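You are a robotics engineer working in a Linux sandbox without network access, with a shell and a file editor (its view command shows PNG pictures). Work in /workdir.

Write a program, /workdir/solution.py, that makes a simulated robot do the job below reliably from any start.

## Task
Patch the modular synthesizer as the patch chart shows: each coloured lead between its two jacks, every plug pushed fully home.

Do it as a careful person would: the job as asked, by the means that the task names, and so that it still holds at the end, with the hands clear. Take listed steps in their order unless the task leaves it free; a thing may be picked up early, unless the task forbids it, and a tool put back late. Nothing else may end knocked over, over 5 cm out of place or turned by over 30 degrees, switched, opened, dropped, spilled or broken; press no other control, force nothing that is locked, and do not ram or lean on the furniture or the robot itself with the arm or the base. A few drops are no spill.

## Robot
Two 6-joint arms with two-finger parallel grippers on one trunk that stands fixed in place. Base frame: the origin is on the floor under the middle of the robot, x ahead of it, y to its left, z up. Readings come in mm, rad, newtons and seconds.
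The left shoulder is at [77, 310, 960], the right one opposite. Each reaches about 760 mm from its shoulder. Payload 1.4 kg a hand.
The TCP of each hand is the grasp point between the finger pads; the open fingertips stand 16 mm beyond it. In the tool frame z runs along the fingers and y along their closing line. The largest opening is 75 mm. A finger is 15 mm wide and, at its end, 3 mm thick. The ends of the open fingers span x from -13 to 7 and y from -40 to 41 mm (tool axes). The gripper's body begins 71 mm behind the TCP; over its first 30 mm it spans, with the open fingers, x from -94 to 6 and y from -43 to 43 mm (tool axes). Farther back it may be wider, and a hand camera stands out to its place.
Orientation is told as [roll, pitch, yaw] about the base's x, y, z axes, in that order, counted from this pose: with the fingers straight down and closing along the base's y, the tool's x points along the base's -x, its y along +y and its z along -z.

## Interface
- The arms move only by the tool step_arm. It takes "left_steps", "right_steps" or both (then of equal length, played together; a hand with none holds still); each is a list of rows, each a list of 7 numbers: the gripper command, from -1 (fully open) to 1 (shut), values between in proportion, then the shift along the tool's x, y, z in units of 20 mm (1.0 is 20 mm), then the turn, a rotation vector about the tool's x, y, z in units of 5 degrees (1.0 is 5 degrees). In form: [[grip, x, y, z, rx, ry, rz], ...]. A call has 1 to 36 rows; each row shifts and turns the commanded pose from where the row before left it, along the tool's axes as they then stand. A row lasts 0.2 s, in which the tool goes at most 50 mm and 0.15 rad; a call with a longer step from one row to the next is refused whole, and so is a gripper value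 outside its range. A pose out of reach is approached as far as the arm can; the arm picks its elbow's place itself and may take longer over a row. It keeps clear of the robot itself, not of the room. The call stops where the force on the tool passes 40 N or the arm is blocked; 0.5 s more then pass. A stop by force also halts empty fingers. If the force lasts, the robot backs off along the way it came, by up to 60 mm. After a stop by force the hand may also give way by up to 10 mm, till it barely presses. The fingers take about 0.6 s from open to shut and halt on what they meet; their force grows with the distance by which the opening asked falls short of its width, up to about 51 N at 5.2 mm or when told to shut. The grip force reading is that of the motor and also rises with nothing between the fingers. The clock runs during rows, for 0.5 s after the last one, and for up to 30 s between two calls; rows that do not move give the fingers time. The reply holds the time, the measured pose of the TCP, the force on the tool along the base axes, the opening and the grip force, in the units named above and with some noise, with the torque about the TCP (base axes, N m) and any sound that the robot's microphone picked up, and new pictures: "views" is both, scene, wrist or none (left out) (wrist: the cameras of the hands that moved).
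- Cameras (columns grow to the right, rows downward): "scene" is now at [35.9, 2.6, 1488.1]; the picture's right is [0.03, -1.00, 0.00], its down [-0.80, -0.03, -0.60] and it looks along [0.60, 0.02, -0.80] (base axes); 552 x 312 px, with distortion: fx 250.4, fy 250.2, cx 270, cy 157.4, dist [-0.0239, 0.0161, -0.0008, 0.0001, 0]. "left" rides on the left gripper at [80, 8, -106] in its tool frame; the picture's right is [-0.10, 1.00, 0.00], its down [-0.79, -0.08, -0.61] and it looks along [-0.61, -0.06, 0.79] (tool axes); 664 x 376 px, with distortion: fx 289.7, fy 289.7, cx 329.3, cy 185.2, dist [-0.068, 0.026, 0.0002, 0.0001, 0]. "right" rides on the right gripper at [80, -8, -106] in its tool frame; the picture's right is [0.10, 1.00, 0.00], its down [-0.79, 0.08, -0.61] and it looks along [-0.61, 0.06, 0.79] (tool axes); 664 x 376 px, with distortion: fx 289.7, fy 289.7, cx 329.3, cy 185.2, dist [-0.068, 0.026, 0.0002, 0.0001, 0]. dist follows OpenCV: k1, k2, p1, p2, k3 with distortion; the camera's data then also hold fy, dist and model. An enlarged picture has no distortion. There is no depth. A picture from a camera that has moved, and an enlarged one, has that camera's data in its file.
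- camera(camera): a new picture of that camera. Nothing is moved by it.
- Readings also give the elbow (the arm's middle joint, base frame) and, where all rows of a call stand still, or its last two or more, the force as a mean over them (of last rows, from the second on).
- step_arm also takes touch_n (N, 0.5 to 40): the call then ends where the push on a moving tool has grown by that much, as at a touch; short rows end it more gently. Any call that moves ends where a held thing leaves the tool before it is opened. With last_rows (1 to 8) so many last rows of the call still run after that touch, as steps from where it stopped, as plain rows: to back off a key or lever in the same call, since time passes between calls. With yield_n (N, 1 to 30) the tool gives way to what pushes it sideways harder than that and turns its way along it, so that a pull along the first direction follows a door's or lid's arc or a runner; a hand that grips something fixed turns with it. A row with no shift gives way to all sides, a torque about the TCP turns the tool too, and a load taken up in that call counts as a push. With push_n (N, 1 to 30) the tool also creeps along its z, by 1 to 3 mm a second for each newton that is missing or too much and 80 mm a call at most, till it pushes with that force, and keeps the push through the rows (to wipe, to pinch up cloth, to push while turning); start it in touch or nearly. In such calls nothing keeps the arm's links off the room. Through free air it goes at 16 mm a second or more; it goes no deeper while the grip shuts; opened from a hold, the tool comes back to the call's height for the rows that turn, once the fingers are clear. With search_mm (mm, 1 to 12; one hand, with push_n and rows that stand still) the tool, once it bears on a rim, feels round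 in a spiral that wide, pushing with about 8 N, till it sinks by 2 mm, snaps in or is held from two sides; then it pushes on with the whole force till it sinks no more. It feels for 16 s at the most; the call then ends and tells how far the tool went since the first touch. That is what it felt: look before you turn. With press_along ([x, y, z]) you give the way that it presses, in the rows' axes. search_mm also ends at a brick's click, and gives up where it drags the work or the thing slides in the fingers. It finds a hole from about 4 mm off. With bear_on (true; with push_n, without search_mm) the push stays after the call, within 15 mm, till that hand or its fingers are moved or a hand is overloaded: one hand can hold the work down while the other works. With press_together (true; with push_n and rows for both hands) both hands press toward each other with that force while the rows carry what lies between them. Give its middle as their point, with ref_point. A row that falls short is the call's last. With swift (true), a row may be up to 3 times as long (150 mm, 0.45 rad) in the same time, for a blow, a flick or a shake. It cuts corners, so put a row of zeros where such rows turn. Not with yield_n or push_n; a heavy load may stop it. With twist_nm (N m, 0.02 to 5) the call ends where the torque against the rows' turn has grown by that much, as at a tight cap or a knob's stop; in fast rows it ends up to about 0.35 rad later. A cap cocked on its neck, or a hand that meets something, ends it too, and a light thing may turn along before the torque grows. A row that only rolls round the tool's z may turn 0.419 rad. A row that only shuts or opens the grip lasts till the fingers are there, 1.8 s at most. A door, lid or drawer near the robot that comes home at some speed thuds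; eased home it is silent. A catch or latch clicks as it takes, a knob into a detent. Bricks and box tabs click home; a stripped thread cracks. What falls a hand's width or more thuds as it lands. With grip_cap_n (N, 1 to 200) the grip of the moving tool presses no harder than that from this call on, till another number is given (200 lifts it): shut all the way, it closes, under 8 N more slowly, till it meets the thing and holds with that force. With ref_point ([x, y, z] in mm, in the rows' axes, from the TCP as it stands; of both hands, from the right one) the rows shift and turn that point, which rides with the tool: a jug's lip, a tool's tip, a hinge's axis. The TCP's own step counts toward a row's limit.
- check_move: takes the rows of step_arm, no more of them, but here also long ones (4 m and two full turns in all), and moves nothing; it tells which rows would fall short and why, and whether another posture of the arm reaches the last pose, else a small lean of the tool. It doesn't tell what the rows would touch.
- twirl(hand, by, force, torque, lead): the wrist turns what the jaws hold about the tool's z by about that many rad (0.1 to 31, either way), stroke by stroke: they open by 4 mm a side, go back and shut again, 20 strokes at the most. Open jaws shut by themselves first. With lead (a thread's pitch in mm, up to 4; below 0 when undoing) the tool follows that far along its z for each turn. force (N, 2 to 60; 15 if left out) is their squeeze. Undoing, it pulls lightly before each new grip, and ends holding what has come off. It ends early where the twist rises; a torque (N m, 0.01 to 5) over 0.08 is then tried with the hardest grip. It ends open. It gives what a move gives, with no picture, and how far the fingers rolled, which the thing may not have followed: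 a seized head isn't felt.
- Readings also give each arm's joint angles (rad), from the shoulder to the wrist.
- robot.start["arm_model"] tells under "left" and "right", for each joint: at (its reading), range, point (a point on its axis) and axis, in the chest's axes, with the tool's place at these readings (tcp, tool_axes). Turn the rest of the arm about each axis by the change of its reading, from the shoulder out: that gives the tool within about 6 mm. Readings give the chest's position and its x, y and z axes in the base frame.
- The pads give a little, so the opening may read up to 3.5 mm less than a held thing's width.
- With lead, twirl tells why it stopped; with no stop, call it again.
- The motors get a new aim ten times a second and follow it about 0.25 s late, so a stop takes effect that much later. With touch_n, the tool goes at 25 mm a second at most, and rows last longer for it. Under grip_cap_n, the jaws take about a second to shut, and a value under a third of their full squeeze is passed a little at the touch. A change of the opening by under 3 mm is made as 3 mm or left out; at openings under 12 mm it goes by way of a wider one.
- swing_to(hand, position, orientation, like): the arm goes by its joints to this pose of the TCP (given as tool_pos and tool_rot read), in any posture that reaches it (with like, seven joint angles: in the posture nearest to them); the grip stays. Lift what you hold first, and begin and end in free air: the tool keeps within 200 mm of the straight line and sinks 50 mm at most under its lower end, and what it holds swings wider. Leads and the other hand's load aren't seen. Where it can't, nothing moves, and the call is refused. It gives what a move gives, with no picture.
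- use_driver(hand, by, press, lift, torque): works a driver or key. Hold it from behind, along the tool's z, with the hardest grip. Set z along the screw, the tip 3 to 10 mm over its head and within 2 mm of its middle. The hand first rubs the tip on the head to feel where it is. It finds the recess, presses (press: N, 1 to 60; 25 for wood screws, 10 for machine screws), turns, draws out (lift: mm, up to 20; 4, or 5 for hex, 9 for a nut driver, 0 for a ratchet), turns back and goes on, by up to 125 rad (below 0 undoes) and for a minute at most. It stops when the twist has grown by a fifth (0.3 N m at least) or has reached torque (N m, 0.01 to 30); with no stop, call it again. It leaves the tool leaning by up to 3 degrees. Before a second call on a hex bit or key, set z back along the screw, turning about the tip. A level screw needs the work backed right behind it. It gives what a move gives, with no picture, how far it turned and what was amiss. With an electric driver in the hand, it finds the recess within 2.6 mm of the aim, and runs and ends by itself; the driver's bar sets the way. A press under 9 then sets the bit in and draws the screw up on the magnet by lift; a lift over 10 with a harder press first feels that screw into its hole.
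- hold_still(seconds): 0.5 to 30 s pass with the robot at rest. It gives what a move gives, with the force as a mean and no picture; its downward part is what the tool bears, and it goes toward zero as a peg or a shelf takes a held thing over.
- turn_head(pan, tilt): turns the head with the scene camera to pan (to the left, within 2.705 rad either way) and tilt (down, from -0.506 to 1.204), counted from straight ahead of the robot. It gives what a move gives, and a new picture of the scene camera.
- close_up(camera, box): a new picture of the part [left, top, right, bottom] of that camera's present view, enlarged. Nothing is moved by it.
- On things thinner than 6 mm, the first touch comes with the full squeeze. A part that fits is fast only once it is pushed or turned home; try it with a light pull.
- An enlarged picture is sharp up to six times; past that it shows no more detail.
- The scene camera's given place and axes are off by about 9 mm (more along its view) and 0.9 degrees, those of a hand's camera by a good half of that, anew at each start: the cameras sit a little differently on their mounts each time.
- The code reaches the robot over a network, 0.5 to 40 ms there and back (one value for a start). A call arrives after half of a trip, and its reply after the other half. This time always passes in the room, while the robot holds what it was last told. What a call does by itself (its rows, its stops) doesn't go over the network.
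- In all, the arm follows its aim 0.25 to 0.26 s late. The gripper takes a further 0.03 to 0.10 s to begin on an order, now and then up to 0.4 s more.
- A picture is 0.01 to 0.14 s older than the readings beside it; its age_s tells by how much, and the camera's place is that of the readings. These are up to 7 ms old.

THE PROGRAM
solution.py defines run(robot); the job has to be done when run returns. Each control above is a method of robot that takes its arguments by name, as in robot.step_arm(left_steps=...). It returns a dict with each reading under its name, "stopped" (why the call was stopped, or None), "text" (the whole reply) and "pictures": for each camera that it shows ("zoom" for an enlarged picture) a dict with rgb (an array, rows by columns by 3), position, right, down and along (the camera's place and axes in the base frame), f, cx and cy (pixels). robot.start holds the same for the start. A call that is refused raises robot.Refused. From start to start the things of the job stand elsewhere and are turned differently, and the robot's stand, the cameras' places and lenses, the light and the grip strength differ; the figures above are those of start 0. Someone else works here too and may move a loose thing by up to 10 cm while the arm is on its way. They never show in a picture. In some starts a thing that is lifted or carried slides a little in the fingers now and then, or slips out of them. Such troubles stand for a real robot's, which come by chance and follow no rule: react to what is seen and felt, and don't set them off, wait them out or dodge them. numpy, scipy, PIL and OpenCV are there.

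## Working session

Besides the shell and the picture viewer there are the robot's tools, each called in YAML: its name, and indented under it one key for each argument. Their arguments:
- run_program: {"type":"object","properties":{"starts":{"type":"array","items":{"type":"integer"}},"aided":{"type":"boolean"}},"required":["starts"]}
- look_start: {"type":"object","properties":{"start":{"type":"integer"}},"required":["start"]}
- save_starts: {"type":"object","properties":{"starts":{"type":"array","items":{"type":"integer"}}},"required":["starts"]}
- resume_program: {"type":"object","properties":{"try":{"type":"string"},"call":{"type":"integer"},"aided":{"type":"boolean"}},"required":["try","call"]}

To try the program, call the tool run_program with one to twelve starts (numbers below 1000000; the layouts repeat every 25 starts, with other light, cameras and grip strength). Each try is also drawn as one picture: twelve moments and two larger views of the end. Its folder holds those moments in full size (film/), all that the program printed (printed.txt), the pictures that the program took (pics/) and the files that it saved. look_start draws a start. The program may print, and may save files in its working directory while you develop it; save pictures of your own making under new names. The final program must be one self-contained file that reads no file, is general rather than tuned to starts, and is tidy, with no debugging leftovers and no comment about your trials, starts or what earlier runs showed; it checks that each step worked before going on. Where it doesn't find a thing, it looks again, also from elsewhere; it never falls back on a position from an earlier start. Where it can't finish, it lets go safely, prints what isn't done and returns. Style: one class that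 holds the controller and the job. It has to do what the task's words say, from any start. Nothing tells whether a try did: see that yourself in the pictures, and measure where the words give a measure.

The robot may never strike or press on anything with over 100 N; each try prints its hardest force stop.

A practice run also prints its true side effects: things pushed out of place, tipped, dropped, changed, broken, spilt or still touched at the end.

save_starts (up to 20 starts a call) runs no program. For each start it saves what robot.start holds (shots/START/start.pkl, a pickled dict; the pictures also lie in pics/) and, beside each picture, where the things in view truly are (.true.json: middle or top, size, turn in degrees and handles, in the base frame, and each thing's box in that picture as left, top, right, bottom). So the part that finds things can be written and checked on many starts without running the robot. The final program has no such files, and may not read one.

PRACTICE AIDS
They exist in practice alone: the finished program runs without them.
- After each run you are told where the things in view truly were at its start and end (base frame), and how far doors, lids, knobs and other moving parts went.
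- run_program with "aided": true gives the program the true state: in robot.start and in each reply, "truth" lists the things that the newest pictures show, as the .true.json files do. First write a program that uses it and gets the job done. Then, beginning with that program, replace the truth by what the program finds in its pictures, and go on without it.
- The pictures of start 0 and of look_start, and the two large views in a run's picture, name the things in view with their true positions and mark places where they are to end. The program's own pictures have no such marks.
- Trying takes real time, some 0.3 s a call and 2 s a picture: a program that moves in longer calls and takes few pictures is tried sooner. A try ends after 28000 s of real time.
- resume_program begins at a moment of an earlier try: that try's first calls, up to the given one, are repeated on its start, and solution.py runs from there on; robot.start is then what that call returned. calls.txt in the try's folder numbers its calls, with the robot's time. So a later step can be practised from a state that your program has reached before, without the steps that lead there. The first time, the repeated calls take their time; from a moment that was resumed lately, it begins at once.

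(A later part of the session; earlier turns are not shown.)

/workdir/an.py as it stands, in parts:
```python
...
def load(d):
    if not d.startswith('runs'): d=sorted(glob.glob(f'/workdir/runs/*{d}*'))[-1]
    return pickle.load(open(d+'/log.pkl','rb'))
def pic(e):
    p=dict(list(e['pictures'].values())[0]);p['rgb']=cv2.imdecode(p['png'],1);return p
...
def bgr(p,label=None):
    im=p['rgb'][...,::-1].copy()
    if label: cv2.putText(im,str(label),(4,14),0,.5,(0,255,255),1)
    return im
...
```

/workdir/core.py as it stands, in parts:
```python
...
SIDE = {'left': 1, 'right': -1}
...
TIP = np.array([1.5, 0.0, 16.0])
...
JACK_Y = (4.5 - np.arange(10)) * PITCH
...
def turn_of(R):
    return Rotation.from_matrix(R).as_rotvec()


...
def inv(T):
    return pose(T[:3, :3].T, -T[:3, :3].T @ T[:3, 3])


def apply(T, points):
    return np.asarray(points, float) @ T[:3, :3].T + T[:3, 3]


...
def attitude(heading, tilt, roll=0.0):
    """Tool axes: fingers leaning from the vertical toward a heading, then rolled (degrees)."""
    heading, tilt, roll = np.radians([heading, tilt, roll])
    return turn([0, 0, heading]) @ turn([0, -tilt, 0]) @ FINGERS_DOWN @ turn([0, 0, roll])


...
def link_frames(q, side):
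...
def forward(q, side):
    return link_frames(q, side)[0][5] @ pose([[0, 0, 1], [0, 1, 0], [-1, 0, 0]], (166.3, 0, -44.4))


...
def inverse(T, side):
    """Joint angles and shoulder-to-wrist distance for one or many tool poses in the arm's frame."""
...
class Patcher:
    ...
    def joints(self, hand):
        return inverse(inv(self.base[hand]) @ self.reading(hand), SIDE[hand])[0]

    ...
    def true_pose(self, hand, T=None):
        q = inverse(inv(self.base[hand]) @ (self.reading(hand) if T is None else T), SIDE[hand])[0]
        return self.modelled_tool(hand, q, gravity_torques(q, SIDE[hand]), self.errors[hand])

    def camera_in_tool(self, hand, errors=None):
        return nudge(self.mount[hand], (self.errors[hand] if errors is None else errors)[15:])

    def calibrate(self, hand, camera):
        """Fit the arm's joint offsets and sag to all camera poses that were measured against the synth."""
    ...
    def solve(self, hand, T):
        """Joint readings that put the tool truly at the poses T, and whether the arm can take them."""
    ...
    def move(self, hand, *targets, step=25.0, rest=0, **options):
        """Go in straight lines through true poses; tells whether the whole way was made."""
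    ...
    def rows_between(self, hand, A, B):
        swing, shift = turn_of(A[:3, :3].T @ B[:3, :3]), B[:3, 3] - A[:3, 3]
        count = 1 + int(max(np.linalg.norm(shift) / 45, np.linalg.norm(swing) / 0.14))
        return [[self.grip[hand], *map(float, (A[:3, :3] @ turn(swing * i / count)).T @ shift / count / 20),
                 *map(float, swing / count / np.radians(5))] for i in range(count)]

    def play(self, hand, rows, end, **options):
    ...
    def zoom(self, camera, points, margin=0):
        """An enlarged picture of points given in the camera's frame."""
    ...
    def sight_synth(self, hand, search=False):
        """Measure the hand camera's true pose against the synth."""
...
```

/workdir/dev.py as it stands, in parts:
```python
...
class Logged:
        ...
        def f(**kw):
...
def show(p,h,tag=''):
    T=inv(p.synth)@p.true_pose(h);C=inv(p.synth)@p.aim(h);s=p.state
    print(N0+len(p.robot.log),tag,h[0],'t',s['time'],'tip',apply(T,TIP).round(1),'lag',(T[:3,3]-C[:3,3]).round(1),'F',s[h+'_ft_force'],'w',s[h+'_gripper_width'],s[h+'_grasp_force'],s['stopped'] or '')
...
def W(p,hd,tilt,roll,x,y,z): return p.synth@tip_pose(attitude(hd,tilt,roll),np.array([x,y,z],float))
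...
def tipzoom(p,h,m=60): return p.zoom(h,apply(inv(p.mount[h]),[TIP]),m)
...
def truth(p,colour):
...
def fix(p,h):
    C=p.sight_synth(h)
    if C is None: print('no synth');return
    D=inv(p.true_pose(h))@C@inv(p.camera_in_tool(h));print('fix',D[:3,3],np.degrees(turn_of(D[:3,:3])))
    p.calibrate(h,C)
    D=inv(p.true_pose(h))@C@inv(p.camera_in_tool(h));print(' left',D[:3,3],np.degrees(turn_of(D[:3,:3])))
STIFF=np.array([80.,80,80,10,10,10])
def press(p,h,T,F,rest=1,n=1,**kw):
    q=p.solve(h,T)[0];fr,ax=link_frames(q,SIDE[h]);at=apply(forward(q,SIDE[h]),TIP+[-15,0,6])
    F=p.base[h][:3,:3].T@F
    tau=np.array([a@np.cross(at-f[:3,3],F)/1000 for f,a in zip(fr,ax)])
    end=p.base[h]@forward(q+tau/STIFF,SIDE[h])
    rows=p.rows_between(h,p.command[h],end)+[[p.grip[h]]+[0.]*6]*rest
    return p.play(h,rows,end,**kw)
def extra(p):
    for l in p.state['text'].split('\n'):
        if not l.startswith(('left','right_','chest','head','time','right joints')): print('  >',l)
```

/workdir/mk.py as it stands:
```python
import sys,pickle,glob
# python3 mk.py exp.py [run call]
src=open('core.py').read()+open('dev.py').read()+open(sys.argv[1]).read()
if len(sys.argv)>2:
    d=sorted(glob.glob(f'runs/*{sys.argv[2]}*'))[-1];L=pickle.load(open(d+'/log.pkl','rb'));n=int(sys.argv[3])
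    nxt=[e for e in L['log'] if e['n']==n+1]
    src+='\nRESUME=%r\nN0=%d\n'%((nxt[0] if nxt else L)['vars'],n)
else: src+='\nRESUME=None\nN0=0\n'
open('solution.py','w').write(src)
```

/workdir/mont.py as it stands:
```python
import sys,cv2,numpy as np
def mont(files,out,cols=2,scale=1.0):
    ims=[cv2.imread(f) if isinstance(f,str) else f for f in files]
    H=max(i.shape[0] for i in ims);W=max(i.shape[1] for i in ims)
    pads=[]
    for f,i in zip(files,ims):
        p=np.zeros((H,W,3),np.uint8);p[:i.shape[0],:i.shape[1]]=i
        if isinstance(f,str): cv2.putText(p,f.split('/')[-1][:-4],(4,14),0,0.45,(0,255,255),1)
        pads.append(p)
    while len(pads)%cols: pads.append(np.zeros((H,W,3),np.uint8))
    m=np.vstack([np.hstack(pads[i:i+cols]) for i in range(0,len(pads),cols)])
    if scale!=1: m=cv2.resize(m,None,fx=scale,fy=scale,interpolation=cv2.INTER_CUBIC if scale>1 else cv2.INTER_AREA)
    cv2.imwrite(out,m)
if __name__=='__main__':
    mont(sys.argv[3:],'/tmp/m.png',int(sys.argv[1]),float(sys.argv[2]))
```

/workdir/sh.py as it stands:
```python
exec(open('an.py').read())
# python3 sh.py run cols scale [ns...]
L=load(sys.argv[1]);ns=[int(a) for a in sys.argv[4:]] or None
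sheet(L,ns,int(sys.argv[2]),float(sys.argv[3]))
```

```bash
cd /workdir && cat runs/012*/printed.txt | grep -v '^green' | head -50; python3 sh.py 012 3 0.7 $(seq 81 120)
```

```text
81  r t 78.7 tip [-37.  -82.9  29.9] lag [-1.  -0.1 -0.3] F [-3.2, -1.5, -0.4] w 11.1 50.7 
   rot [-0.24 -0.31  0.03]
82  r t 79.4 tip [-34.1 -82.6  31.4] lag [-0.2 -0.7  0.7] F [-1.2, -1.5, 0.7] w 11.1 51.2 
   rot [-0.1  -0.49  0.06]
83  r t 80.2 tip [-34.1 -81.9  30.7] lag [-0.8 -0.5  1.1] F [-3.0, -2.4, 0.2] w 11.1 50.8 
   rot [-0.25 -0.31  0.03]
  plug [-100. -236.   -1.] hd -82.0 tilt 82
  plug [-26. -81.  33.] hd 0.0 tilt 89
85 F1 r t 81.4 tip [-33.5 -82.2  31.3] lag [-6.6 -1.7 -2.4] F [-0.3, 1.7, 0.1] w 11.1 50.8 
   rot [-0.19 -0.3  -0.11]
86 F2 r t 82.5 tip [-33.3 -82.   31.3] lag [-14.   -3.   -6.3] F [-2.5, -1.3, -0.8] w 11.1 51.4 
   rot [-0.24 -0.3  -0.08]
87 F4 r t 83.7 tip [-29.9 -83.2  32.3] lag [-24.9  -6.8 -13.9] F [-3.2, -0.1, -1.2] w 11.1 51.1 
   rot [-0.31 -0.99 -0.2 ]
  plug [-100. -236.   -1.] hd -84.0 tilt 82
  plug [-23. -82.  34.] hd 0.0 tilt 89
89 F6 r t 84.9 tip [-27.9 -82.5  32.8] lag [-39.9  -8.4 -22.5] F [-6.8, -1.5, -1.5] w 11.1 50.3 
   rot [-0.26 -0.81 -0.39]
90 F9 r t 86.0 tip [-23.7 -81.7  32.5] lag [-57.5 -10.3 -37.9] F [-10.8, -1.2, -0.5] w 11.1 51.5 
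   rot [ 0.08 -1.17 -0.48]
91 F12 r t 87.2 tip [-21.6 -81.3  33.1] lag [-78.5 -11.7 -54.2] F [-15.3, -0.7, -0.1] w 11.1 50.9 
   rot [ 0.09 -0.91 -0.04]
92 F15 r t 88.9 tip [ -4.9 -89.2  31.4] lag [0. 0. 0.] F [-0.8, -0.4, -1.4] w 11.2 50.4 stopped in row 3 (right hand): the arm was blocked; the commanded pose is now the measured one
   rot [-0.68 -3.03  0.78]
  > stops so far: 1
  > stopped in row 3 (right hand): the arm was blocked; the commanded pose is now the measured one
  plug [-136.79 -219.25   -1.  ] hd 85.0 tilt 82
  plug [-16.3  -81.23  34.  ] hd 2.0 tilt 90
94 F0 r t 89.9 tip [ -5.5 -87.9  31.9] lag [-0.9 -5.6  1.8] F [-3.2, -3.0, 1.5] w 11.2 51.5 
   rot [-1.64 -0.72  0.84]
  > stops so far: 1
95 F-2 r t 90.8 tip [ -6.7 -87.4  32.1] lag [13.3 -2.2  9.2] F [-2.5, -3.6, 0.9] w 11.2 50.7 
   rot [-1.65 -0.62  1.07]
  > stops so far: 1
96 F-4 r t 91.8 tip [ -7.3 -87.6  31.8] lag [28.6  0.8 15.2] F [2.7, -2.9, 0.9] w 11.1 51.4 
   rot [-1.91 -0.33  1.11]
  > stops so far: 1
97 F-6 r t 92.7 tip [ -8.8 -88.7  31.5] lag [42.8  3.3 20.5] F [4.2, -4.9, 2.3] w 11.1 50.9 
   rot [-2.22 -0.06  1.18]
  > stops so far: 1
98 F-9 r t 93.6 tip [-10.  -89.8  31. ] lag [65.6  7.9 26.6] F [7.0, -4.1, 2.8] w 11.1 51.4 
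   rot [-2.58  0.34  1.18]
  > stops so far: 1
99 F-12 r t 94.6 tip [-16.5 -90.3  31.2] lag [83.2 13.5 31.6] F [11.0, -3.0, 5.5] w 11.1 51.0 
   rot [-2.31  1.03  0.41]
  > stops so far: 1
101  r t 96.7 tip [-26.9 -84.   30.7] lag [10.5 -3.2  2.4] F [-3.1, -3.5, 1.0] w 11.1 51.9 
   rot [-0.15 -2.39 -1.92]
  > stops so far: 1
  plug [-103. -233.   -1.] hd 89.0 tilt 82
```

View /tmp/m.png

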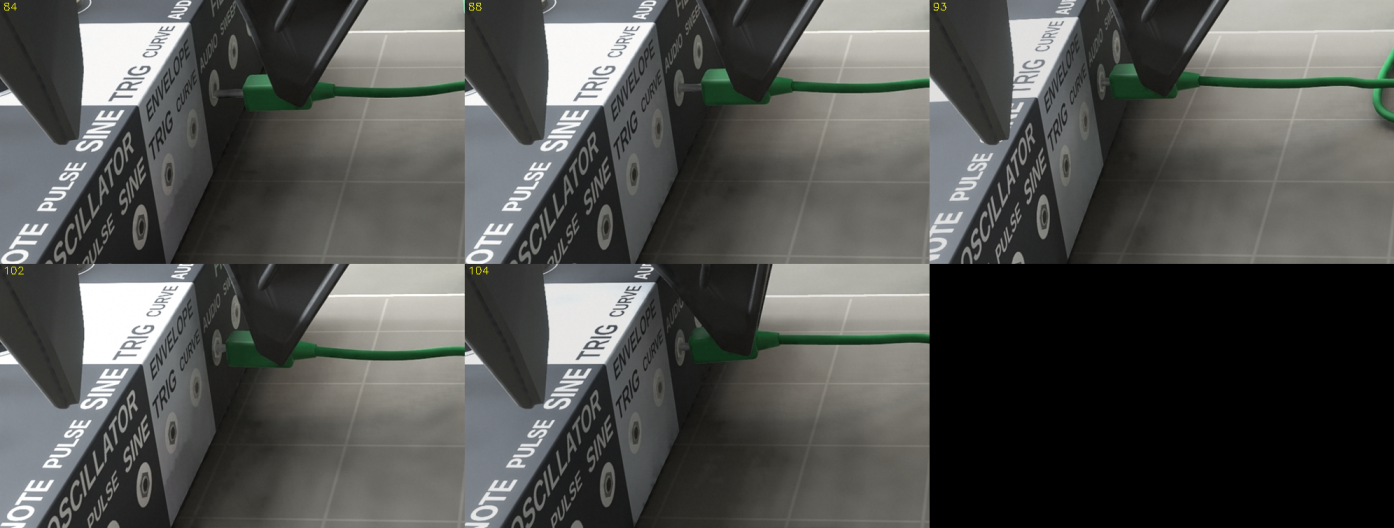

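```bash
cd /workdir && for r in 011 012; do ls -l --time-style=full-iso runs/${r}*/solution.py runs/${r}*/log.pkl runs/${r}*/pics/*.png | awk '{print substr($7,1,8),$9}' | sort | tail -14; done; cat > /tmp/a.py <<'E'
exec(open('an.py').read())
L=load('012');E={e['n']:e for e in L['log']}
print(E[92]['text']);print(E[92]['kw']);print(E[91]['text'])
mont([bgr(pic(E[n]))[60:220,250:520] for n in (84,88,93,102)],'/tmp/m.png',2,3)
E
python3 /tmp/a.py
```

```text
00:00:00 runs/011_start0/pics/091_zoom.png
00:00:00 runs/011_start0/pics/092_scene.png
00:00:00 runs/011_start0/pics/093_left.png
00:00:00 runs/011_start0/pics/094_right.png
00:00:00 runs/011_start0/pics/099_zoom.png
00:00:00 runs/011_start0/pics/105_zoom.png
00:00:00 runs/011_start0/pics/113_zoom.png
00:00:00 runs/011_start0/pics/114_zoom.png
00:00:00 runs/011_start0/pics/119_zoom.png
00:00:00 runs/011_start0/pics/120_zoom.png
00:00:00 runs/011_start0/pics/122_zoom.png
00:07:42 runs/011_start0/solution.py
00:13:02 runs/011_start0/log.pkl
00:00:00 runs/012_start0/pics/092_zoom.png
00:00:00 runs/012_start0/pics/093_scene.png
00:00:00 runs/012_start0/pics/094_left.png
00:00:00 runs/012_start0/pics/095_right.png
00:00:00 runs/012_start0/pics/099_zoom.png
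00:00:00 runs/012_start0/pics/104_zoom.png
00:00:00 runs/012_start0/pics/110_zoom.png
00:00:00 runs/012_start0/pics/120_zoom.png
00:00:00 runs/012_start0/pics/123_zoom.png
00:14:55 runs/012_start0/solution.py
00:20:09 runs/012_start0/log.pkl
time: 88.9
left_tool_pos: [329.3, 199.7, 958.7]
left_tool_rot: [0.0, -0.522, -1.393]
left_ft_force: [-0.6, 0.3, 0.0]
left_mean force: [0.9, -0.52, 0.59]
left_moment: [0.0, -0.02, 0.02]
left_gripper_width: 75.0
left_grasp_force: 0.1
left_joint angles: [0.213, -0.073, 0.0, 1.988, 1.012, 1.093, -1.127]
left_elbow: [61.0, 300.2, 1223.0]
right_tool_pos: [440.4, -117.8, 786.8]
right_tool_rot: [-0.049, -0.513, 0.01]
right_ft_force: [-0.8, -0.4, -1.4]
right_mean force: [-10.16, -2.67, -6.0]
right_moment: [-0.04, 0.12, 0.14]
right_gripper_width: 11.2
right_grasp_force: 50.4
right_joint angles: [0.513, 0.569, 0.0, 1.939, 0.197, 1.852, 0.452]
right_elbow: [201.0, -219.9, 1181.9]
right joints allow a turn about the tool's z of: [1.571, -2.618]
chest position: [0.2, 0.1, 959.8]
chest axes: [[1.0, 0.0, 0.0], [0.0, 1.0, 0.0], [0.0, 0.0, 1.0]]
head pan, tilt: [0.002, 0.92]
stops so far: 1
stopped in row 3 (right hand): the arm was blocked; the commanded pose is now the measured one
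{'right_steps': [[1.0, -1.3149910269715206, 0.25623906369324134, 0.1333475690591666, -0.13087599757866178, -0.9345627191408548, 0.41181414667011623], [1.0, 0.0, 0.0, 0.0, 0.0, 0.0, 0.0], [1.0, 0.0, 0.0, 0.0, 0.0, 0.0, 0.0]]}
time: 87.2
left_tool_pos: [329.4, 199.9, 958.7]
left_tool_rot: [0.0, -0.522, -1.393]
left_ft_force: [1.4, -0.8, 0.5]
left_mean force: [1.0, -0.42, 0.41]
left_moment: [0.06, 0.0, 0.0]
left_gripper_width: 75.0
left_grasp_force: 0.0
left_joint angles: [0.211, -0.073, 0.0, 1.988, 1.012, 1.093, -1.127]
left_elbow: [61.0, 300.2, 1223.0]
right_tool_pos: [424.2, -110.5, 789.3]
right_tool_rot: [-0.037, -0.478, -0.012]
right_ft_force: [-15.3, -0.7, -0.1]
right_mean force: [-18.3, -3.07, 0.01]
right_moment: [0.04, 0.07, -0.06]
right_gripper_width: 11.1
right_grasp_force: 50.9
right_joint angles: [0.541, 0.548, 0.0, 1.953, 0.244, 1.847, 0.504]
right_elbow: [194.9, -219.2, 1185.2]
right joints allow a turn about the tool's z of: [1.571, -2.618]
chest position: [-0.1, 0.1, 959.8]
chest axes: [[1.0, 0.0, 0.0002], [0.0, 1.0, 0.0], [-0.0002, 0.0, 1.0]]
head pan, tilt: [0.002, 0.92]
```

View /tmp/m.png

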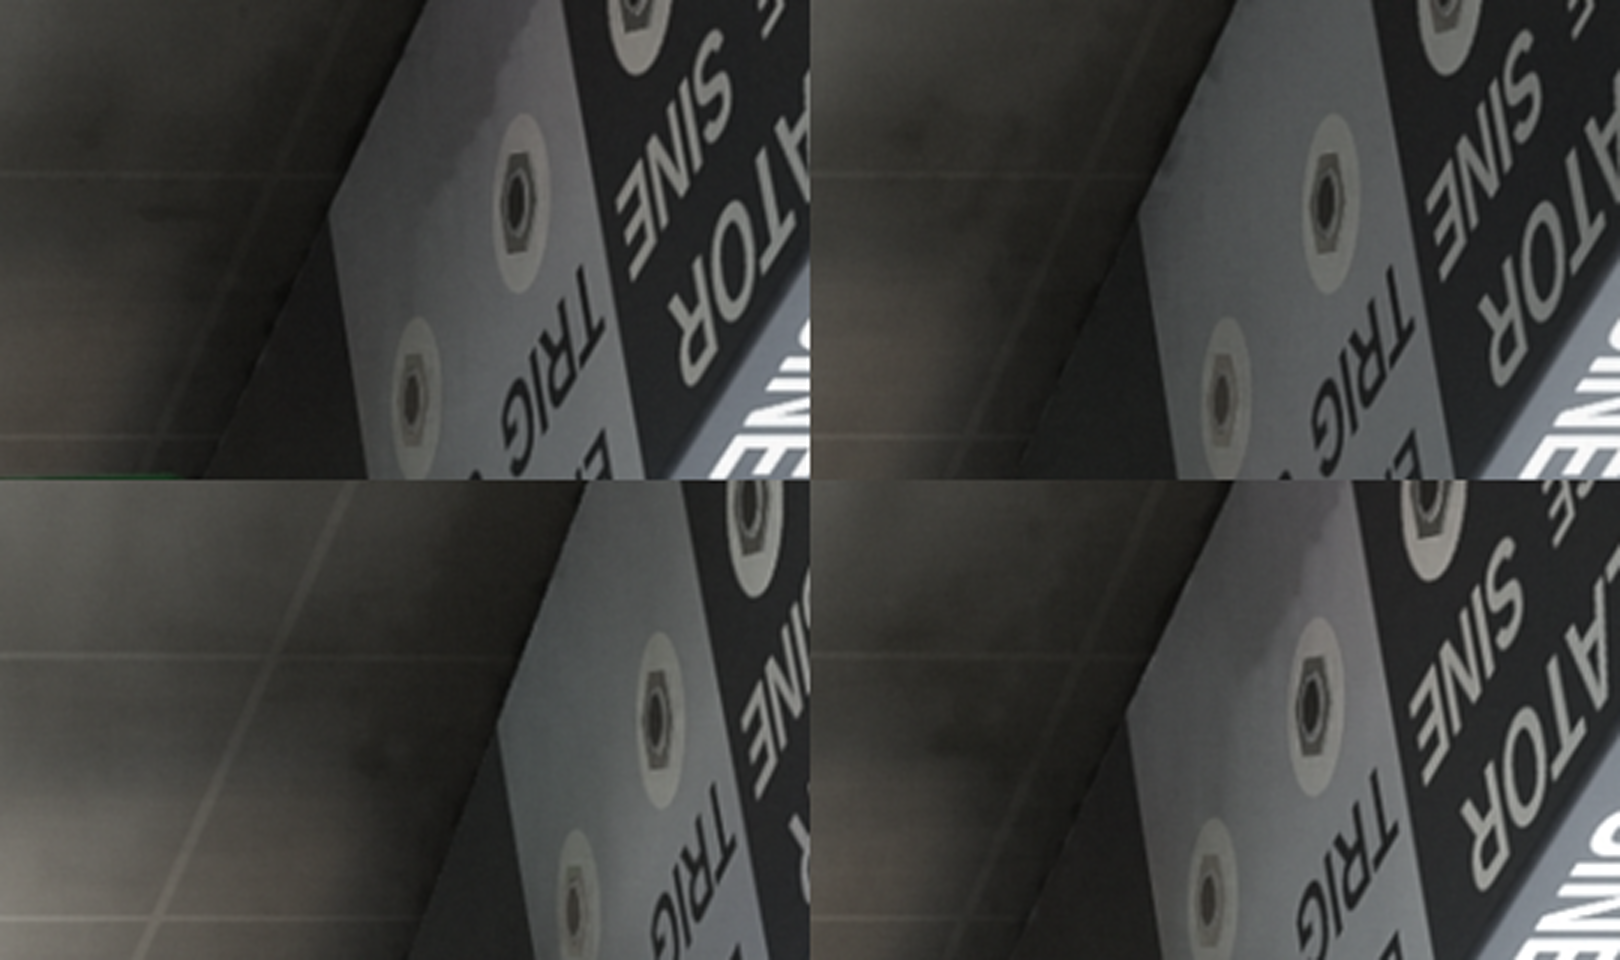

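```bash
cd /workdir && cat > /tmp/a.py <<'E'
exec(open('an.py').read())
L=load('012');E={e['n']:e for e in L['log']}
mont([bgr(pic(E[n]))[::-1,::-1][70:180,270:490].copy() for n in (84,88,93,102)],'/tmp/m.png',2,3)
for n in range(85,100):
    s=E[n]['state'];print(n,s.get('right_mean force'),s['right_ft_force'],s['right_moment'])
E
python3 /tmp/a.py
```

```text
85 [-1.49, 0.17, -0.68] [-0.3, 1.7, 0.1] [-0.06, 0.02, 0.01]
86 [-3.8, -1.31, -0.29] [-2.5, -1.3, -0.8] [0.04, -0.02, 0.02]
87 [-3.57, 0.15, -0.21] [-3.2, -0.1, -1.2] [-0.05, 0.06, -0.01]
88 [-3.57, 0.15, -0.21] [-3.2, -0.1, -1.2] [-0.05, 0.06, -0.01]
89 [-10.23, -2.27, -1.15] [-6.8, -1.5, -1.5] [-0.05, 0.11, -0.05]
90 [-11.78, -2.52, -0.85] [-10.8, -1.2, -0.5] [0.04, -0.01, -0.03]
91 [-18.3, -3.07, 0.01] [-15.3, -0.7, -0.1] [0.04, 0.07, -0.06]
92 [-10.16, -2.67, -6.0] [-0.8, -0.4, -1.4] [-0.04, 0.12, 0.14]
93 [-10.16, -2.67, -6.0] [-0.8, -0.4, -1.4] [-0.04, 0.12, 0.14]
94 None [-3.2, -3.0, 1.5] [0.1, -0.33, 0.43]
95 None [-2.5, -3.6, 0.9] [0.04, -0.28, 0.46]
96 None [2.7, -2.9, 0.9] [0.01, -0.25, 0.49]
97 None [4.2, -4.9, 2.3] [0.17, -0.28, 0.59]
98 None [7.0, -4.1, 2.8] [-0.04, -0.32, 0.47]
99 None [11.0, -3.0, 5.5] [-0.01, -0.22, 0.31]
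```

View /tmp/m.png

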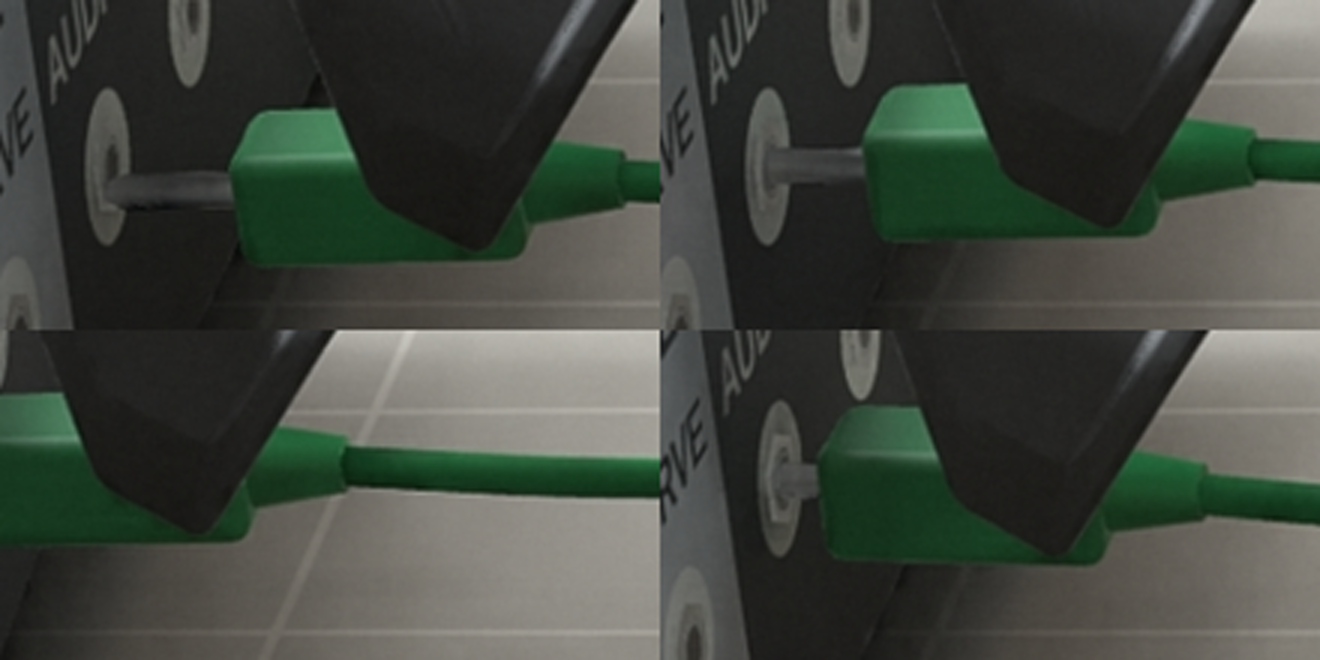

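```bash
cd /workdir
cat > e10.py <<'E'
def job(p):
    h='right';y=JACK_Y[7];X=p.synth[:3,0];Z=np.array([0,0,1.])
    def sh(t='',h=h):
        show(p,h,t);print('   rot',np.degrees(turn_of((inv(p.synth)@p.true_pose(h))[:3,:3]@attitude(0,30).T)),'dq',inverse(inv(p.base[h])@p.command[h],SIDE[h])[0]-p.joints(h),p.state.get(h+'_mean force'));extra(p)
    def see(): p.zoom('left',apply(inv(p.true_pose('left')@p.camera_in_tool('left'))@p.synth,[(-15,y,30)]),40);truth(p,'green')
    g='left'
    p.grip[g]=1.
    p.move(g,W(p,-50,35,0,-60,90,160))
    for i in range(2):
        C=p.sight_synth(g,True)
        if C is not None: p.calibrate(g,C);print('left',p.errors[g][:6]);break
    p.move(g,W(p,-60,38,0,20,y+90,100));fix(p,g)
    T=W(p,-60,38,0,20,y+90,70)
    p.move(g,T);sh('hold',g)
    for N in (6,12,16):
        press(p,g,T,-Z*N-X*N*.25,rest=1);sh(f'N{N}',g)
    for F in (8,11,13,15,17,19,22):
        T=W(p,0,30,0,apply(inv(p.synth)@p.true_pose(h),TIP)[0],y+.5,32)
        ok=press(p,h,T,X*F,rest=2);sh(f'F{F}')
        if F in(13,17) or not ok: see()
        if not ok: break
    sh('holder',g)
    see();tipzoom(p,h,40)
E
python3 mk.py e10.py 012 88
```

```text
(no output)
```

resume_program:
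  try: "012_start0"
  call: 88
  aided: true

```text
start 0: the program ran to its end; ended at 101 s after 23 calls; force stops 0; side effects: patch green b is still touched; picture: runs/013_start0/film.png
truly, at the start (base frame, mm): red patch lead middle [625.0, 25.0, 752.0]; patch plug middle [710.0, 47.0, 755.0], turned -90.0 degrees; patch plug middle [710.0, 3.0, 755.0], turned -90.0 degrees; yellow patch lead middle [625.0, 115.0, 752.0]; patch plug middle [710.0, 137.0, 755.0], turned -90.0 degrees; patch plug middle [710.0, 93.0, 755.0], turned -90.0 degrees; green patch lead middle [625.0, -155.0, 752.0]; patch plug middle [710.0, -133.0, 755.0], turned -90.0 degrees; patch plug middle [710.0, -177.0, 755.0], turned -90.0 degrees; blue patch lead middle [625.0, -65.0, 752.0]; patch plug middle [710.0, -43.0, 755.0], turned -90.0 degrees; patch plug middle [710.0, -87.0, 755.0], turned -90.0 degrees; modular synthesizer middle [492.0, -20.0, 791.0], turned -90.0 degrees; synthesizer work board middle [535.0, -20.0, 744.0], turned -90.0 degrees
truly, at the end (base frame, mm): red patch lead middle [625.0, 25.0, 752.0]; patch plug middle [711.0, 47.0, 755.0], turned -90.0 degrees; patch plug middle [711.0, 3.0, 755.0], turned -90.0 degrees; green patch lead middle [377.0, -152.0, 762.0]; patch plug middle [341.0, -255.0, 748.0], turned 164.0 degrees; patch plug middle [472.0, -112.0, 783.0], turned -84.0 degrees; blue patch lead middle [625.0, -65.0, 752.0]; patch plug middle [711.0, -43.0, 755.0], turned -90.0 degrees; patch plug middle [711.0, -87.0, 755.0], turned -90.0 degrees; modular synthesizer middle [518.0, -22.0, 791.0], turned -81.0 degrees; synthesizer work board middle [535.0, -20.0, 744.0], turned -90.0 degrees
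-5.8, 0.7, 0.5] w 11.1 51.6 
   rot [-0.59 -1.41 -0.8 ] dq [-0.03 -0.03 -0.05 -0.22  0.06 -0.01] [-6.76, -0.23, -0.61]
  > stops so far: 1
102 F13 r t 95.8 tip [-22.8 -81.4  32.7] lag [-84.8 -12.  -62.3] F [-11.6, -1.2, 0.5] w 11.1 51.3 
   rot [-0.95 -1.06 -0.76] dq [-0.04 -0.03 -0.06 -0.28  0.07 -0.01] [-13.59, -1.73, 1.04]
  > stops so far: 1
green [[-133.0, -107.0, 4.0], [-139.0, -120.0, 7.0], [-103.0, -212.0, 2.0], [-41.0, -82.0, 35.0]]
  plug [-101. -236.   -1.] hd -86.0 tilt 82
  plug [-18. -82.  34.] hd 0.0 tilt 89
104 F15 r t 97.0 tip [-22.1 -81.2  32.7] lag [-97.4 -12.3 -74.5] F [-11.5, -0.1, 0.5] w 11.1 51.2 
   rot [-0.81 -0.96 -0.61] dq [-0.05 -0.03 -0.07 -0.32  0.09 -0.01] [-12.76, 0.52, -0.03]
  > stops so far: 1
105 F17 r t 98.2 tip [-21.1 -80.9  33. ] lag [-108.2  -12.2  -86.9] F [-16.7, -1.0, 1.9] w 11.1 50.7 
   rot [-0.38 -0.87 -0.45] dq [-0.05 -0.03 -0.08 -0.36  0.12 -0.01] [-18.74, -1.8, 1.27]
  > stops so far: 1
green [[-133.0, -107.0, 4.0], [-138.0, -120.0, 7.0], [-103.0, -212.0, 2.0], [-41.0, -82.0, 35.0]]
  plug [-101. -236.   -1.] hd -87.0 tilt 82
  plug [-17. -83.  35.] hd 0.0 tilt 89
107 F19 r t 99.3 tip [ -4.9 -85.5  32.8] lag [-104.3  -16.7 -100.8] F [-12.8, -3.3, -5.2] w 11.1 51.0 
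   rot [-0.07 -3.07 -0.27] dq [-0.03 -0.05 -0.08 -0.35  0.14  0.03] [-14.73, -4.2, -3.76]
  > stops so far: 1
108 F22 r t 101.0 tip [ 14.4 -93.7  32.1] lag [0. 0. 0.] F [-1.3, -1.6, -0.5] w 11.5 50.1 stopped in row 3 (right hand): the arm was blocked; the commanded pose is now the measured one
   rot [-3.18 -3.81  3.45] dq [0. 0. 0. 0. 0. 0.] [-17.11, -5.73, -4.1]
  > stops so far: 2
  > stopped in row 3 (right hand): the arm was blocked; the commanded pose is now the measured one
green [[-41.0, -80.0, 34.0], [-159.0, -182.0, 2.0], [-159.0, -182.0, 2.0], [-41.0, -80.0, 34.0]]
  plug [-169.27 -202.44   -1.  ] hd 74.0 tilt 82
  plug [-17.51 -81.7   34.  ] hd 6.0 tilt 90
109 holder l t 101.0 tip [22.  10.1 72.1] lag [-1.9  2.4 -0.8] F [-0.4, -0.2, 0.6] w 0.0 34.4 stopped in row 3 (right hand): the arm was blocked; the commanded pose is now the measured one
   rot [ -3.76  -7.46 -59.66] dq [ 0.    0.    0.   -0.02 -0.    0.  ] [1.56, -0.07, 0.98]
  > stops so far: 2
  > stopped in row 3 (right hand): the arm was blocked; the commanded pose is now the measured one
green [[-41.0, -80.0, 34.0], [-159.0, -182.0, 2.0], [-159.0, -182.0, 2.0], [-41.0, -80.0, 34.0]]
  plug [-169.27 -202.44   -1.  ] hd 74.0 tilt 82
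  plug [-17.51 -81.7   34.  ] hd 6.0 tilt 90
```

```bash
cd /workdir && cat runs/013*/printed.txt | grep -v '^green' | head -32; python3 sh.py 013 3 0.7 $(seq 92 130)
```

```text
left [-0.   -0.01  0.01 -0.02  0.03  0.02]
fix [ 2.14 -0.09  1.2 ] [-0.34  0.04 -0.01]
 left [ 0.11 -0.03 -0.02] [-0.18 -0.02  0.  ]
96 hold l t 88.6 tip [23.8 10.3 74.6] lag [3.6 2.7 4.5] F [-4.6, 3.0, 1.6] w 0.0 34.7 
   rot [ -3.8   -7.52 -59.  ] dq [ 0.01  0.01  0.01 -0.01 -0.01 -0.01] None
97 N6 l t 89.8 tip [19.4 10.1 69.8] lag [ 34.2 -17.3  37.4] F [1.2, 0.3, 6.0] w 0.0 34.5 
   rot [ -3.82  -6.66 -59.59] dq [ 0.01  0.04  0.03  0.09 -0.    0.  ] None
98 N12 l t 90.9 tip [16.8 11.7 67.5] lag [ 68.9 -37.8  65.4] F [4.7, 0.1, 13.9] w 0.0 34.3 
   rot [ -3.72  -6.09 -59.73] dq [0.01 0.08 0.06 0.18 0.   0.01] None
99 N16 l t 92.4 tip [24.   7.6 73.1] lag [0. 0. 0.] F [0.5, 0.4, 0.4] w 0.0 35.0 stopped in row 2 (left hand): the arm was blocked (hand on something outside); the commanded pose is now the measured one
   rot [ -3.89  -8.3  -59.75] dq [0. 0. 0. 0. 0. 0.] None
  > stops so far: 1
  > stopped in row 2 (left hand): the arm was blocked (hand on something outside); the commanded pose is now the measured one
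100 F8 r t 93.5 tip [-29.2 -82.8  32.5] lag [-53.3 -10.6 -34.6] F [-6.1, -1.5, -1.0] w 11.1 51.0 
   rot [-0.24 -1.09 -0.52] dq [-0.02 -0.01 -0.05 -0.15  0.05 -0.  ] [-6.66, -2.04, 0.13]
  > stops so far: 1
101 F11 r t 94.7 tip [-24.5 -81.9  32.3] lag [-69.4 -11.8 -50.9] F [-5.8, 0.7, 0.5] w 11.1 51.6 
   rot [-0.59 -1.41 -0.8 ] dq [-0.03 -0.03 -0.05 -0.22  0.06 -0.01] [-6.76, -0.23, -0.61]
  > stops so far: 1
102 F13 r t 95.8 tip [-22.8 -81.4  32.7] lag [-84.8 -12.  -62.3] F [-11.6, -1.2, 0.5] w 11.1 51.3 
   rot [-0.95 -1.06 -0.76] dq [-0.04 -0.03 -0.06 -0.28  0.07 -0.01] [-13.59, -1.73, 1.04]
  > stops so far: 1
  plug [-101. -236.   -1.] hd -86.0 tilt 82
  plug [-18. -82.  34.] hd 0.0 tilt 89
104 F15 r t 97.0 tip [-22.1 -81.2  32.7] lag [-97.4 -12.3 -74.5] F [-11.5, -0.1, 0.5] w 11.1 51.2 
   rot [-0.81 -0.96 -0.61] dq [-0.05 -0.03 -0.07 -0.32  0.09 -0.01] [-12.76, 0.52, -0.03]
  > stops so far: 1
105 F17 r t 98.2 tip [-21.1 -80.9  33. ] lag [-108.2  -12.2  -86.9] F [-16.7, -1.0, 1.9] w 11.1 50.7 
   rot [-0.38 -0.87 -0.45] dq [-0.05 -0.03 -0.08 -0.36  0.12 -0.01] [-18.74, -1.8, 1.27]
  > stops so far: 1
  plug [-101. -236.   -1.] hd -87.0 tilt 82
  plug [-17. -83.  35.] hd 0.0 tilt 89
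```

View /tmp/m.png

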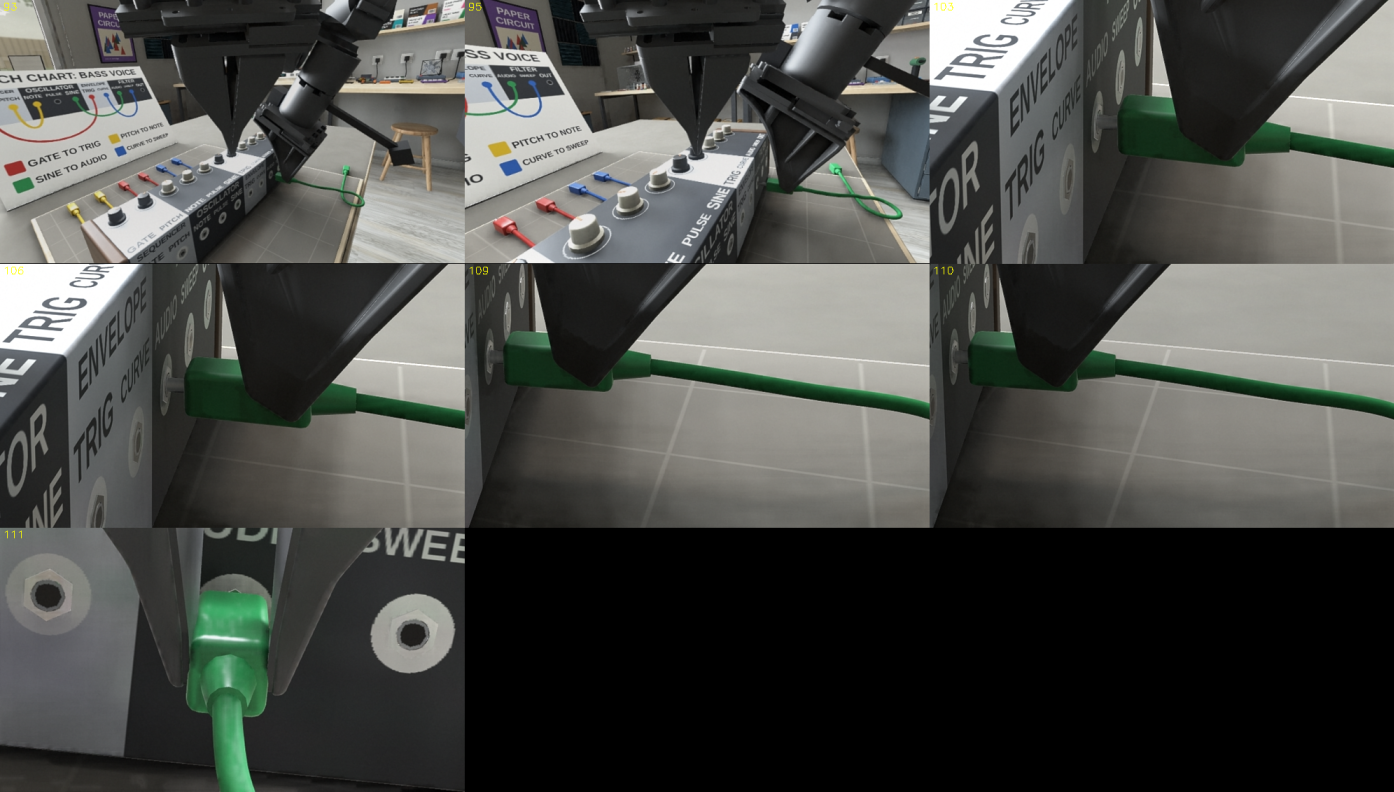

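View /workdir/runs/013_start0/film.png

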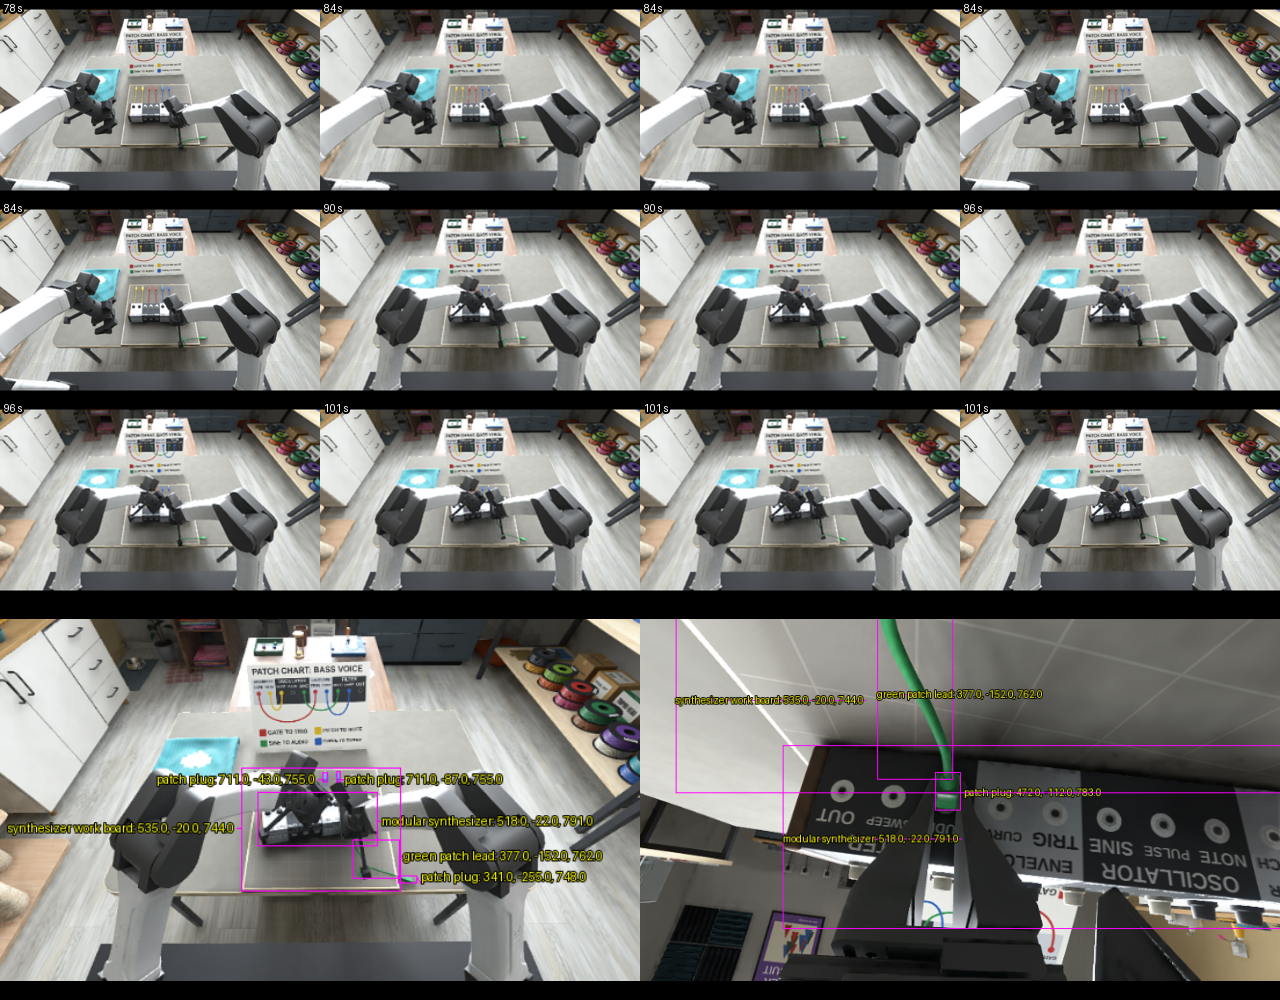

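```bash
cd /workdir && cat >> dev.py <<'E'
def pressed(p,h,T,F):
    q=p.solve(h,T)[0];fr,ax=link_frames(q,SIDE[h]);at=apply(forward(q,SIDE[h]),TIP+[-15,0,6])
    F=p.base[h][:3,:3].T@F
    tau=np.array([a@np.cross(at-f[:3,3],F)/1000 for f,a in zip(fr,ax)])
    return p.base[h]@forward(q+tau/STIFF,SIDE[h])
def ramp(p,h,T,Fs,rest=1,**kw):
    rows=[];c=p.command[h]
    for F in Fs:
        e=pressed(p,h,T,F);rows+=p.rows_between(h,c,e);c=e
    return p.play(h,rows+[[p.grip[h]]+[0.]*6]*rest,c,**kw)
E
cat > e11.py <<'E'
def job(p):
    h='right';y=JACK_Y[7];X=p.synth[:3,0];Z=np.array([0,0,1.])
    def sh(t='',h=h):
        show(p,h,t);print('   dq',inverse(inv(p.base[h])@p.command[h],SIDE[h])[0]-p.joints(h),p.state.get(h+'_mean force'),p.state.get('sound'));extra(p)
    def see(): p.zoom('left',apply(inv(p.true_pose('left')@p.camera_in_tool('left'))@p.synth,[(-15,y,30)]),40);truth(p,'green')
    g='left'
    T=W(p,-60,38,0,20,y+90,69)
    D=-Z-X*.2
    ok=ramp(p,g,T,[D*N for N in range(12,21)]);sh('ramp',g)
    if not ok:
        ramp(p,g,T,[D*N for N in (4,8,11)]);sh('ramp',g)
        for N in (13,15,17,19): ramp(p,g,T,[D*N]);sh(f'N{N}',g)
    T=W(p,0,30,0,-24,y+.5,32)
    ramp(p,h,T,[X*F for F in (6,8,10,12)]);sh()
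    for F in (14,16,18,20,22,24,26,28,30):
        ok=ramp(p,h,T,[X*F]);sh(f'F{F}')
        x=apply(inv(p.synth)@p.true_pose(h),TIP)[0]
        if F in(18,24) or not ok: see()
        if not ok or x>-10: break
    sh('holder',g)
    see();tipzoom(p,h,40)
E
python3 mk.py e11.py 013 98
```

```text
(no output)
```

resume_program:
  try: "013_start0"
  call: 98
  aided: true

```text
start 0: the program ran to its end; ended at 108 s after 16 calls; force stops 0; side effects: patch green b is still touched; picture: runs/014_start0/film.png
truly, at the start (base frame, mm): red patch lead middle [625.0, 25.0, 752.0]; patch plug middle [710.0, 47.0, 755.0], turned -90.0 degrees; patch plug middle [710.0, 3.0, 755.0], turned -90.0 degrees; yellow patch lead middle [625.0, 115.0, 752.0]; patch plug middle [710.0, 137.0, 755.0], turned -90.0 degrees; patch plug middle [710.0, 93.0, 755.0], turned -90.0 degrees; green patch lead middle [625.0, -155.0, 752.0]; patch plug middle [710.0, -133.0, 755.0], turned -90.0 degrees; patch plug middle [710.0, -177.0, 755.0], turned -90.0 degrees; blue patch lead middle [625.0, -65.0, 752.0]; patch plug middle [710.0, -43.0, 755.0], turned -90.0 degrees; patch plug middle [710.0, -87.0, 755.0], turned -90.0 degrees; modular synthesizer middle [492.0, -20.0, 791.0], turned -90.0 degrees; synthesizer work board middle [535.0, -20.0, 744.0], turned -90.0 degrees
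truly, at the end (base frame, mm): patch plug middle [711.0, 47.0, 755.0], turned -90.0 degrees; patch plug middle [711.0, 3.0, 755.0], turned -90.0 degrees; green patch lead middle [358.0, -148.0, 761.0]; patch plug middle [347.0, -256.0, 748.0], turned 177.0 degrees; patch plug middle [447.0, -106.0, 783.0], turned -90.0 degrees; patch plug middle [711.0, -43.0, 755.0], turned -90.0 degrees; patch plug middle [711.0, -87.0, 755.0], turned -90.0 degrees; modular synthesizer middle [501.0, -22.0, 791.0], turned -87.0 degrees; synthesizer work board middle [535.0, -20.0, 744.0], turned -90.0 degrees
pped in row 5 (left hand): the arm was blocked (hand on something outside); the commanded pose is now the measured one
106 N17 l t 101.0 tip [21.5  9.6 72.1] lag [0. 0. 0.] F [2.8, -0.4, 1.7] w 0.0 34.3 stopped in row 5 (left hand): the arm was blocked (hand on something outside); the commanded pose is now the measured one
   dq [0. 0. 0. 0. 0. 0.] None None
  > stops so far: 4
  > stopped in row 5 (left hand): the arm was blocked (hand on something outside); the commanded pose is now the measured one
107 N19 l t 103.0 tip [21.3  9.7 72.1] lag [0. 0. 0.] F [0.4, 0.4, 0.4] w 0.0 35.0 stopped in row 5 (left hand): the arm was blocked (hand on something outside); the commanded pose is now the measured one
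   dq [0. 0. 0. 0. 0. 0.] None None
  > stops so far: 5
  > stopped in row 5 (left hand): the arm was blocked (hand on something outside); the commanded pose is now the measured one
108  r t 104.6 tip [-23.1 -82.5  33. ] lag [-79.4 -12.8 -56. ] F [-6.2, 3.0, 1.6] w 11.1 51.0 
   dq [-0.03 -0.02 -0.06 -0.25  0.09  0.  ] None None
  > stops so far: 5
109 F14 r t 105.5 tip [-22.6 -82.1  33. ] lag [-90.8 -13.3 -67.9] F [-11.5, -2.0, -0.1] w 11.1 51.5 
   dq [-0.03 -0.02 -0.07 -0.29  0.11  0.01] None None
  > stops so far: 5
110 F16 r t 106.5 tip [-21.9 -81.8  33.7] lag [-101.5  -13.4  -79.6] F [-14.6, -1.1, -3.1] w 11.1 51.1 
   dq [-0.04 -0.03 -0.07 -0.34  0.13  0.01] None None
  > stops so far: 5
111 F18 r t 107.9 tip [-11.6 -87.   31.3] lag [0. 0. 0.] F [-0.5, -0.9, -1.3] w 11.1 50.8 stopped in row 2 (right hand): the arm was blocked; the commanded pose is now the measured one
   dq [0. 0. 0. 0. 0. 0.] None None
  > stops so far: 6
  > stopped in row 2 (right hand): the arm was blocked; the commanded pose is now the measured one
green [[-134.0, -93.0, 4.0], [-122.0, -202.0, 2.0], [-122.0, -202.0, 2.0], [-39.0, -80.0, 34.0]]
  plug [-124.04 -225.62   -1.  ] hd 87.0 tilt 82
  plug [-16.32 -81.06  34.  ] hd 0.0 tilt 90
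112 holder l t 107.9 tip [20.8 10.6 72.3] lag [-0.5  0.9  0.3] F [-0.3, -0.7, 0.7] w 0.0 34.5 stopped in row 2 (right hand): the arm was blocked; the commanded pose is now the measured one
   dq [ 0.    0.    0.   -0.01 -0.   -0.  ] None None
  > stops so far: 6
  > stopped in row 2 (right hand): the arm was blocked; the commanded pose is now the measured one
green [[-134.0, -93.0, 4.0], [-122.0, -202.0, 2.0], [-122.0, -202.0, 2.0], [-39.0, -80.0, 34.0]]
  plug [-124.04 -225.62   -1.  ] hd 87.0 tilt 82
  plug [-16.32 -81.06  34.  ] hd 0.0 tilt 90
```

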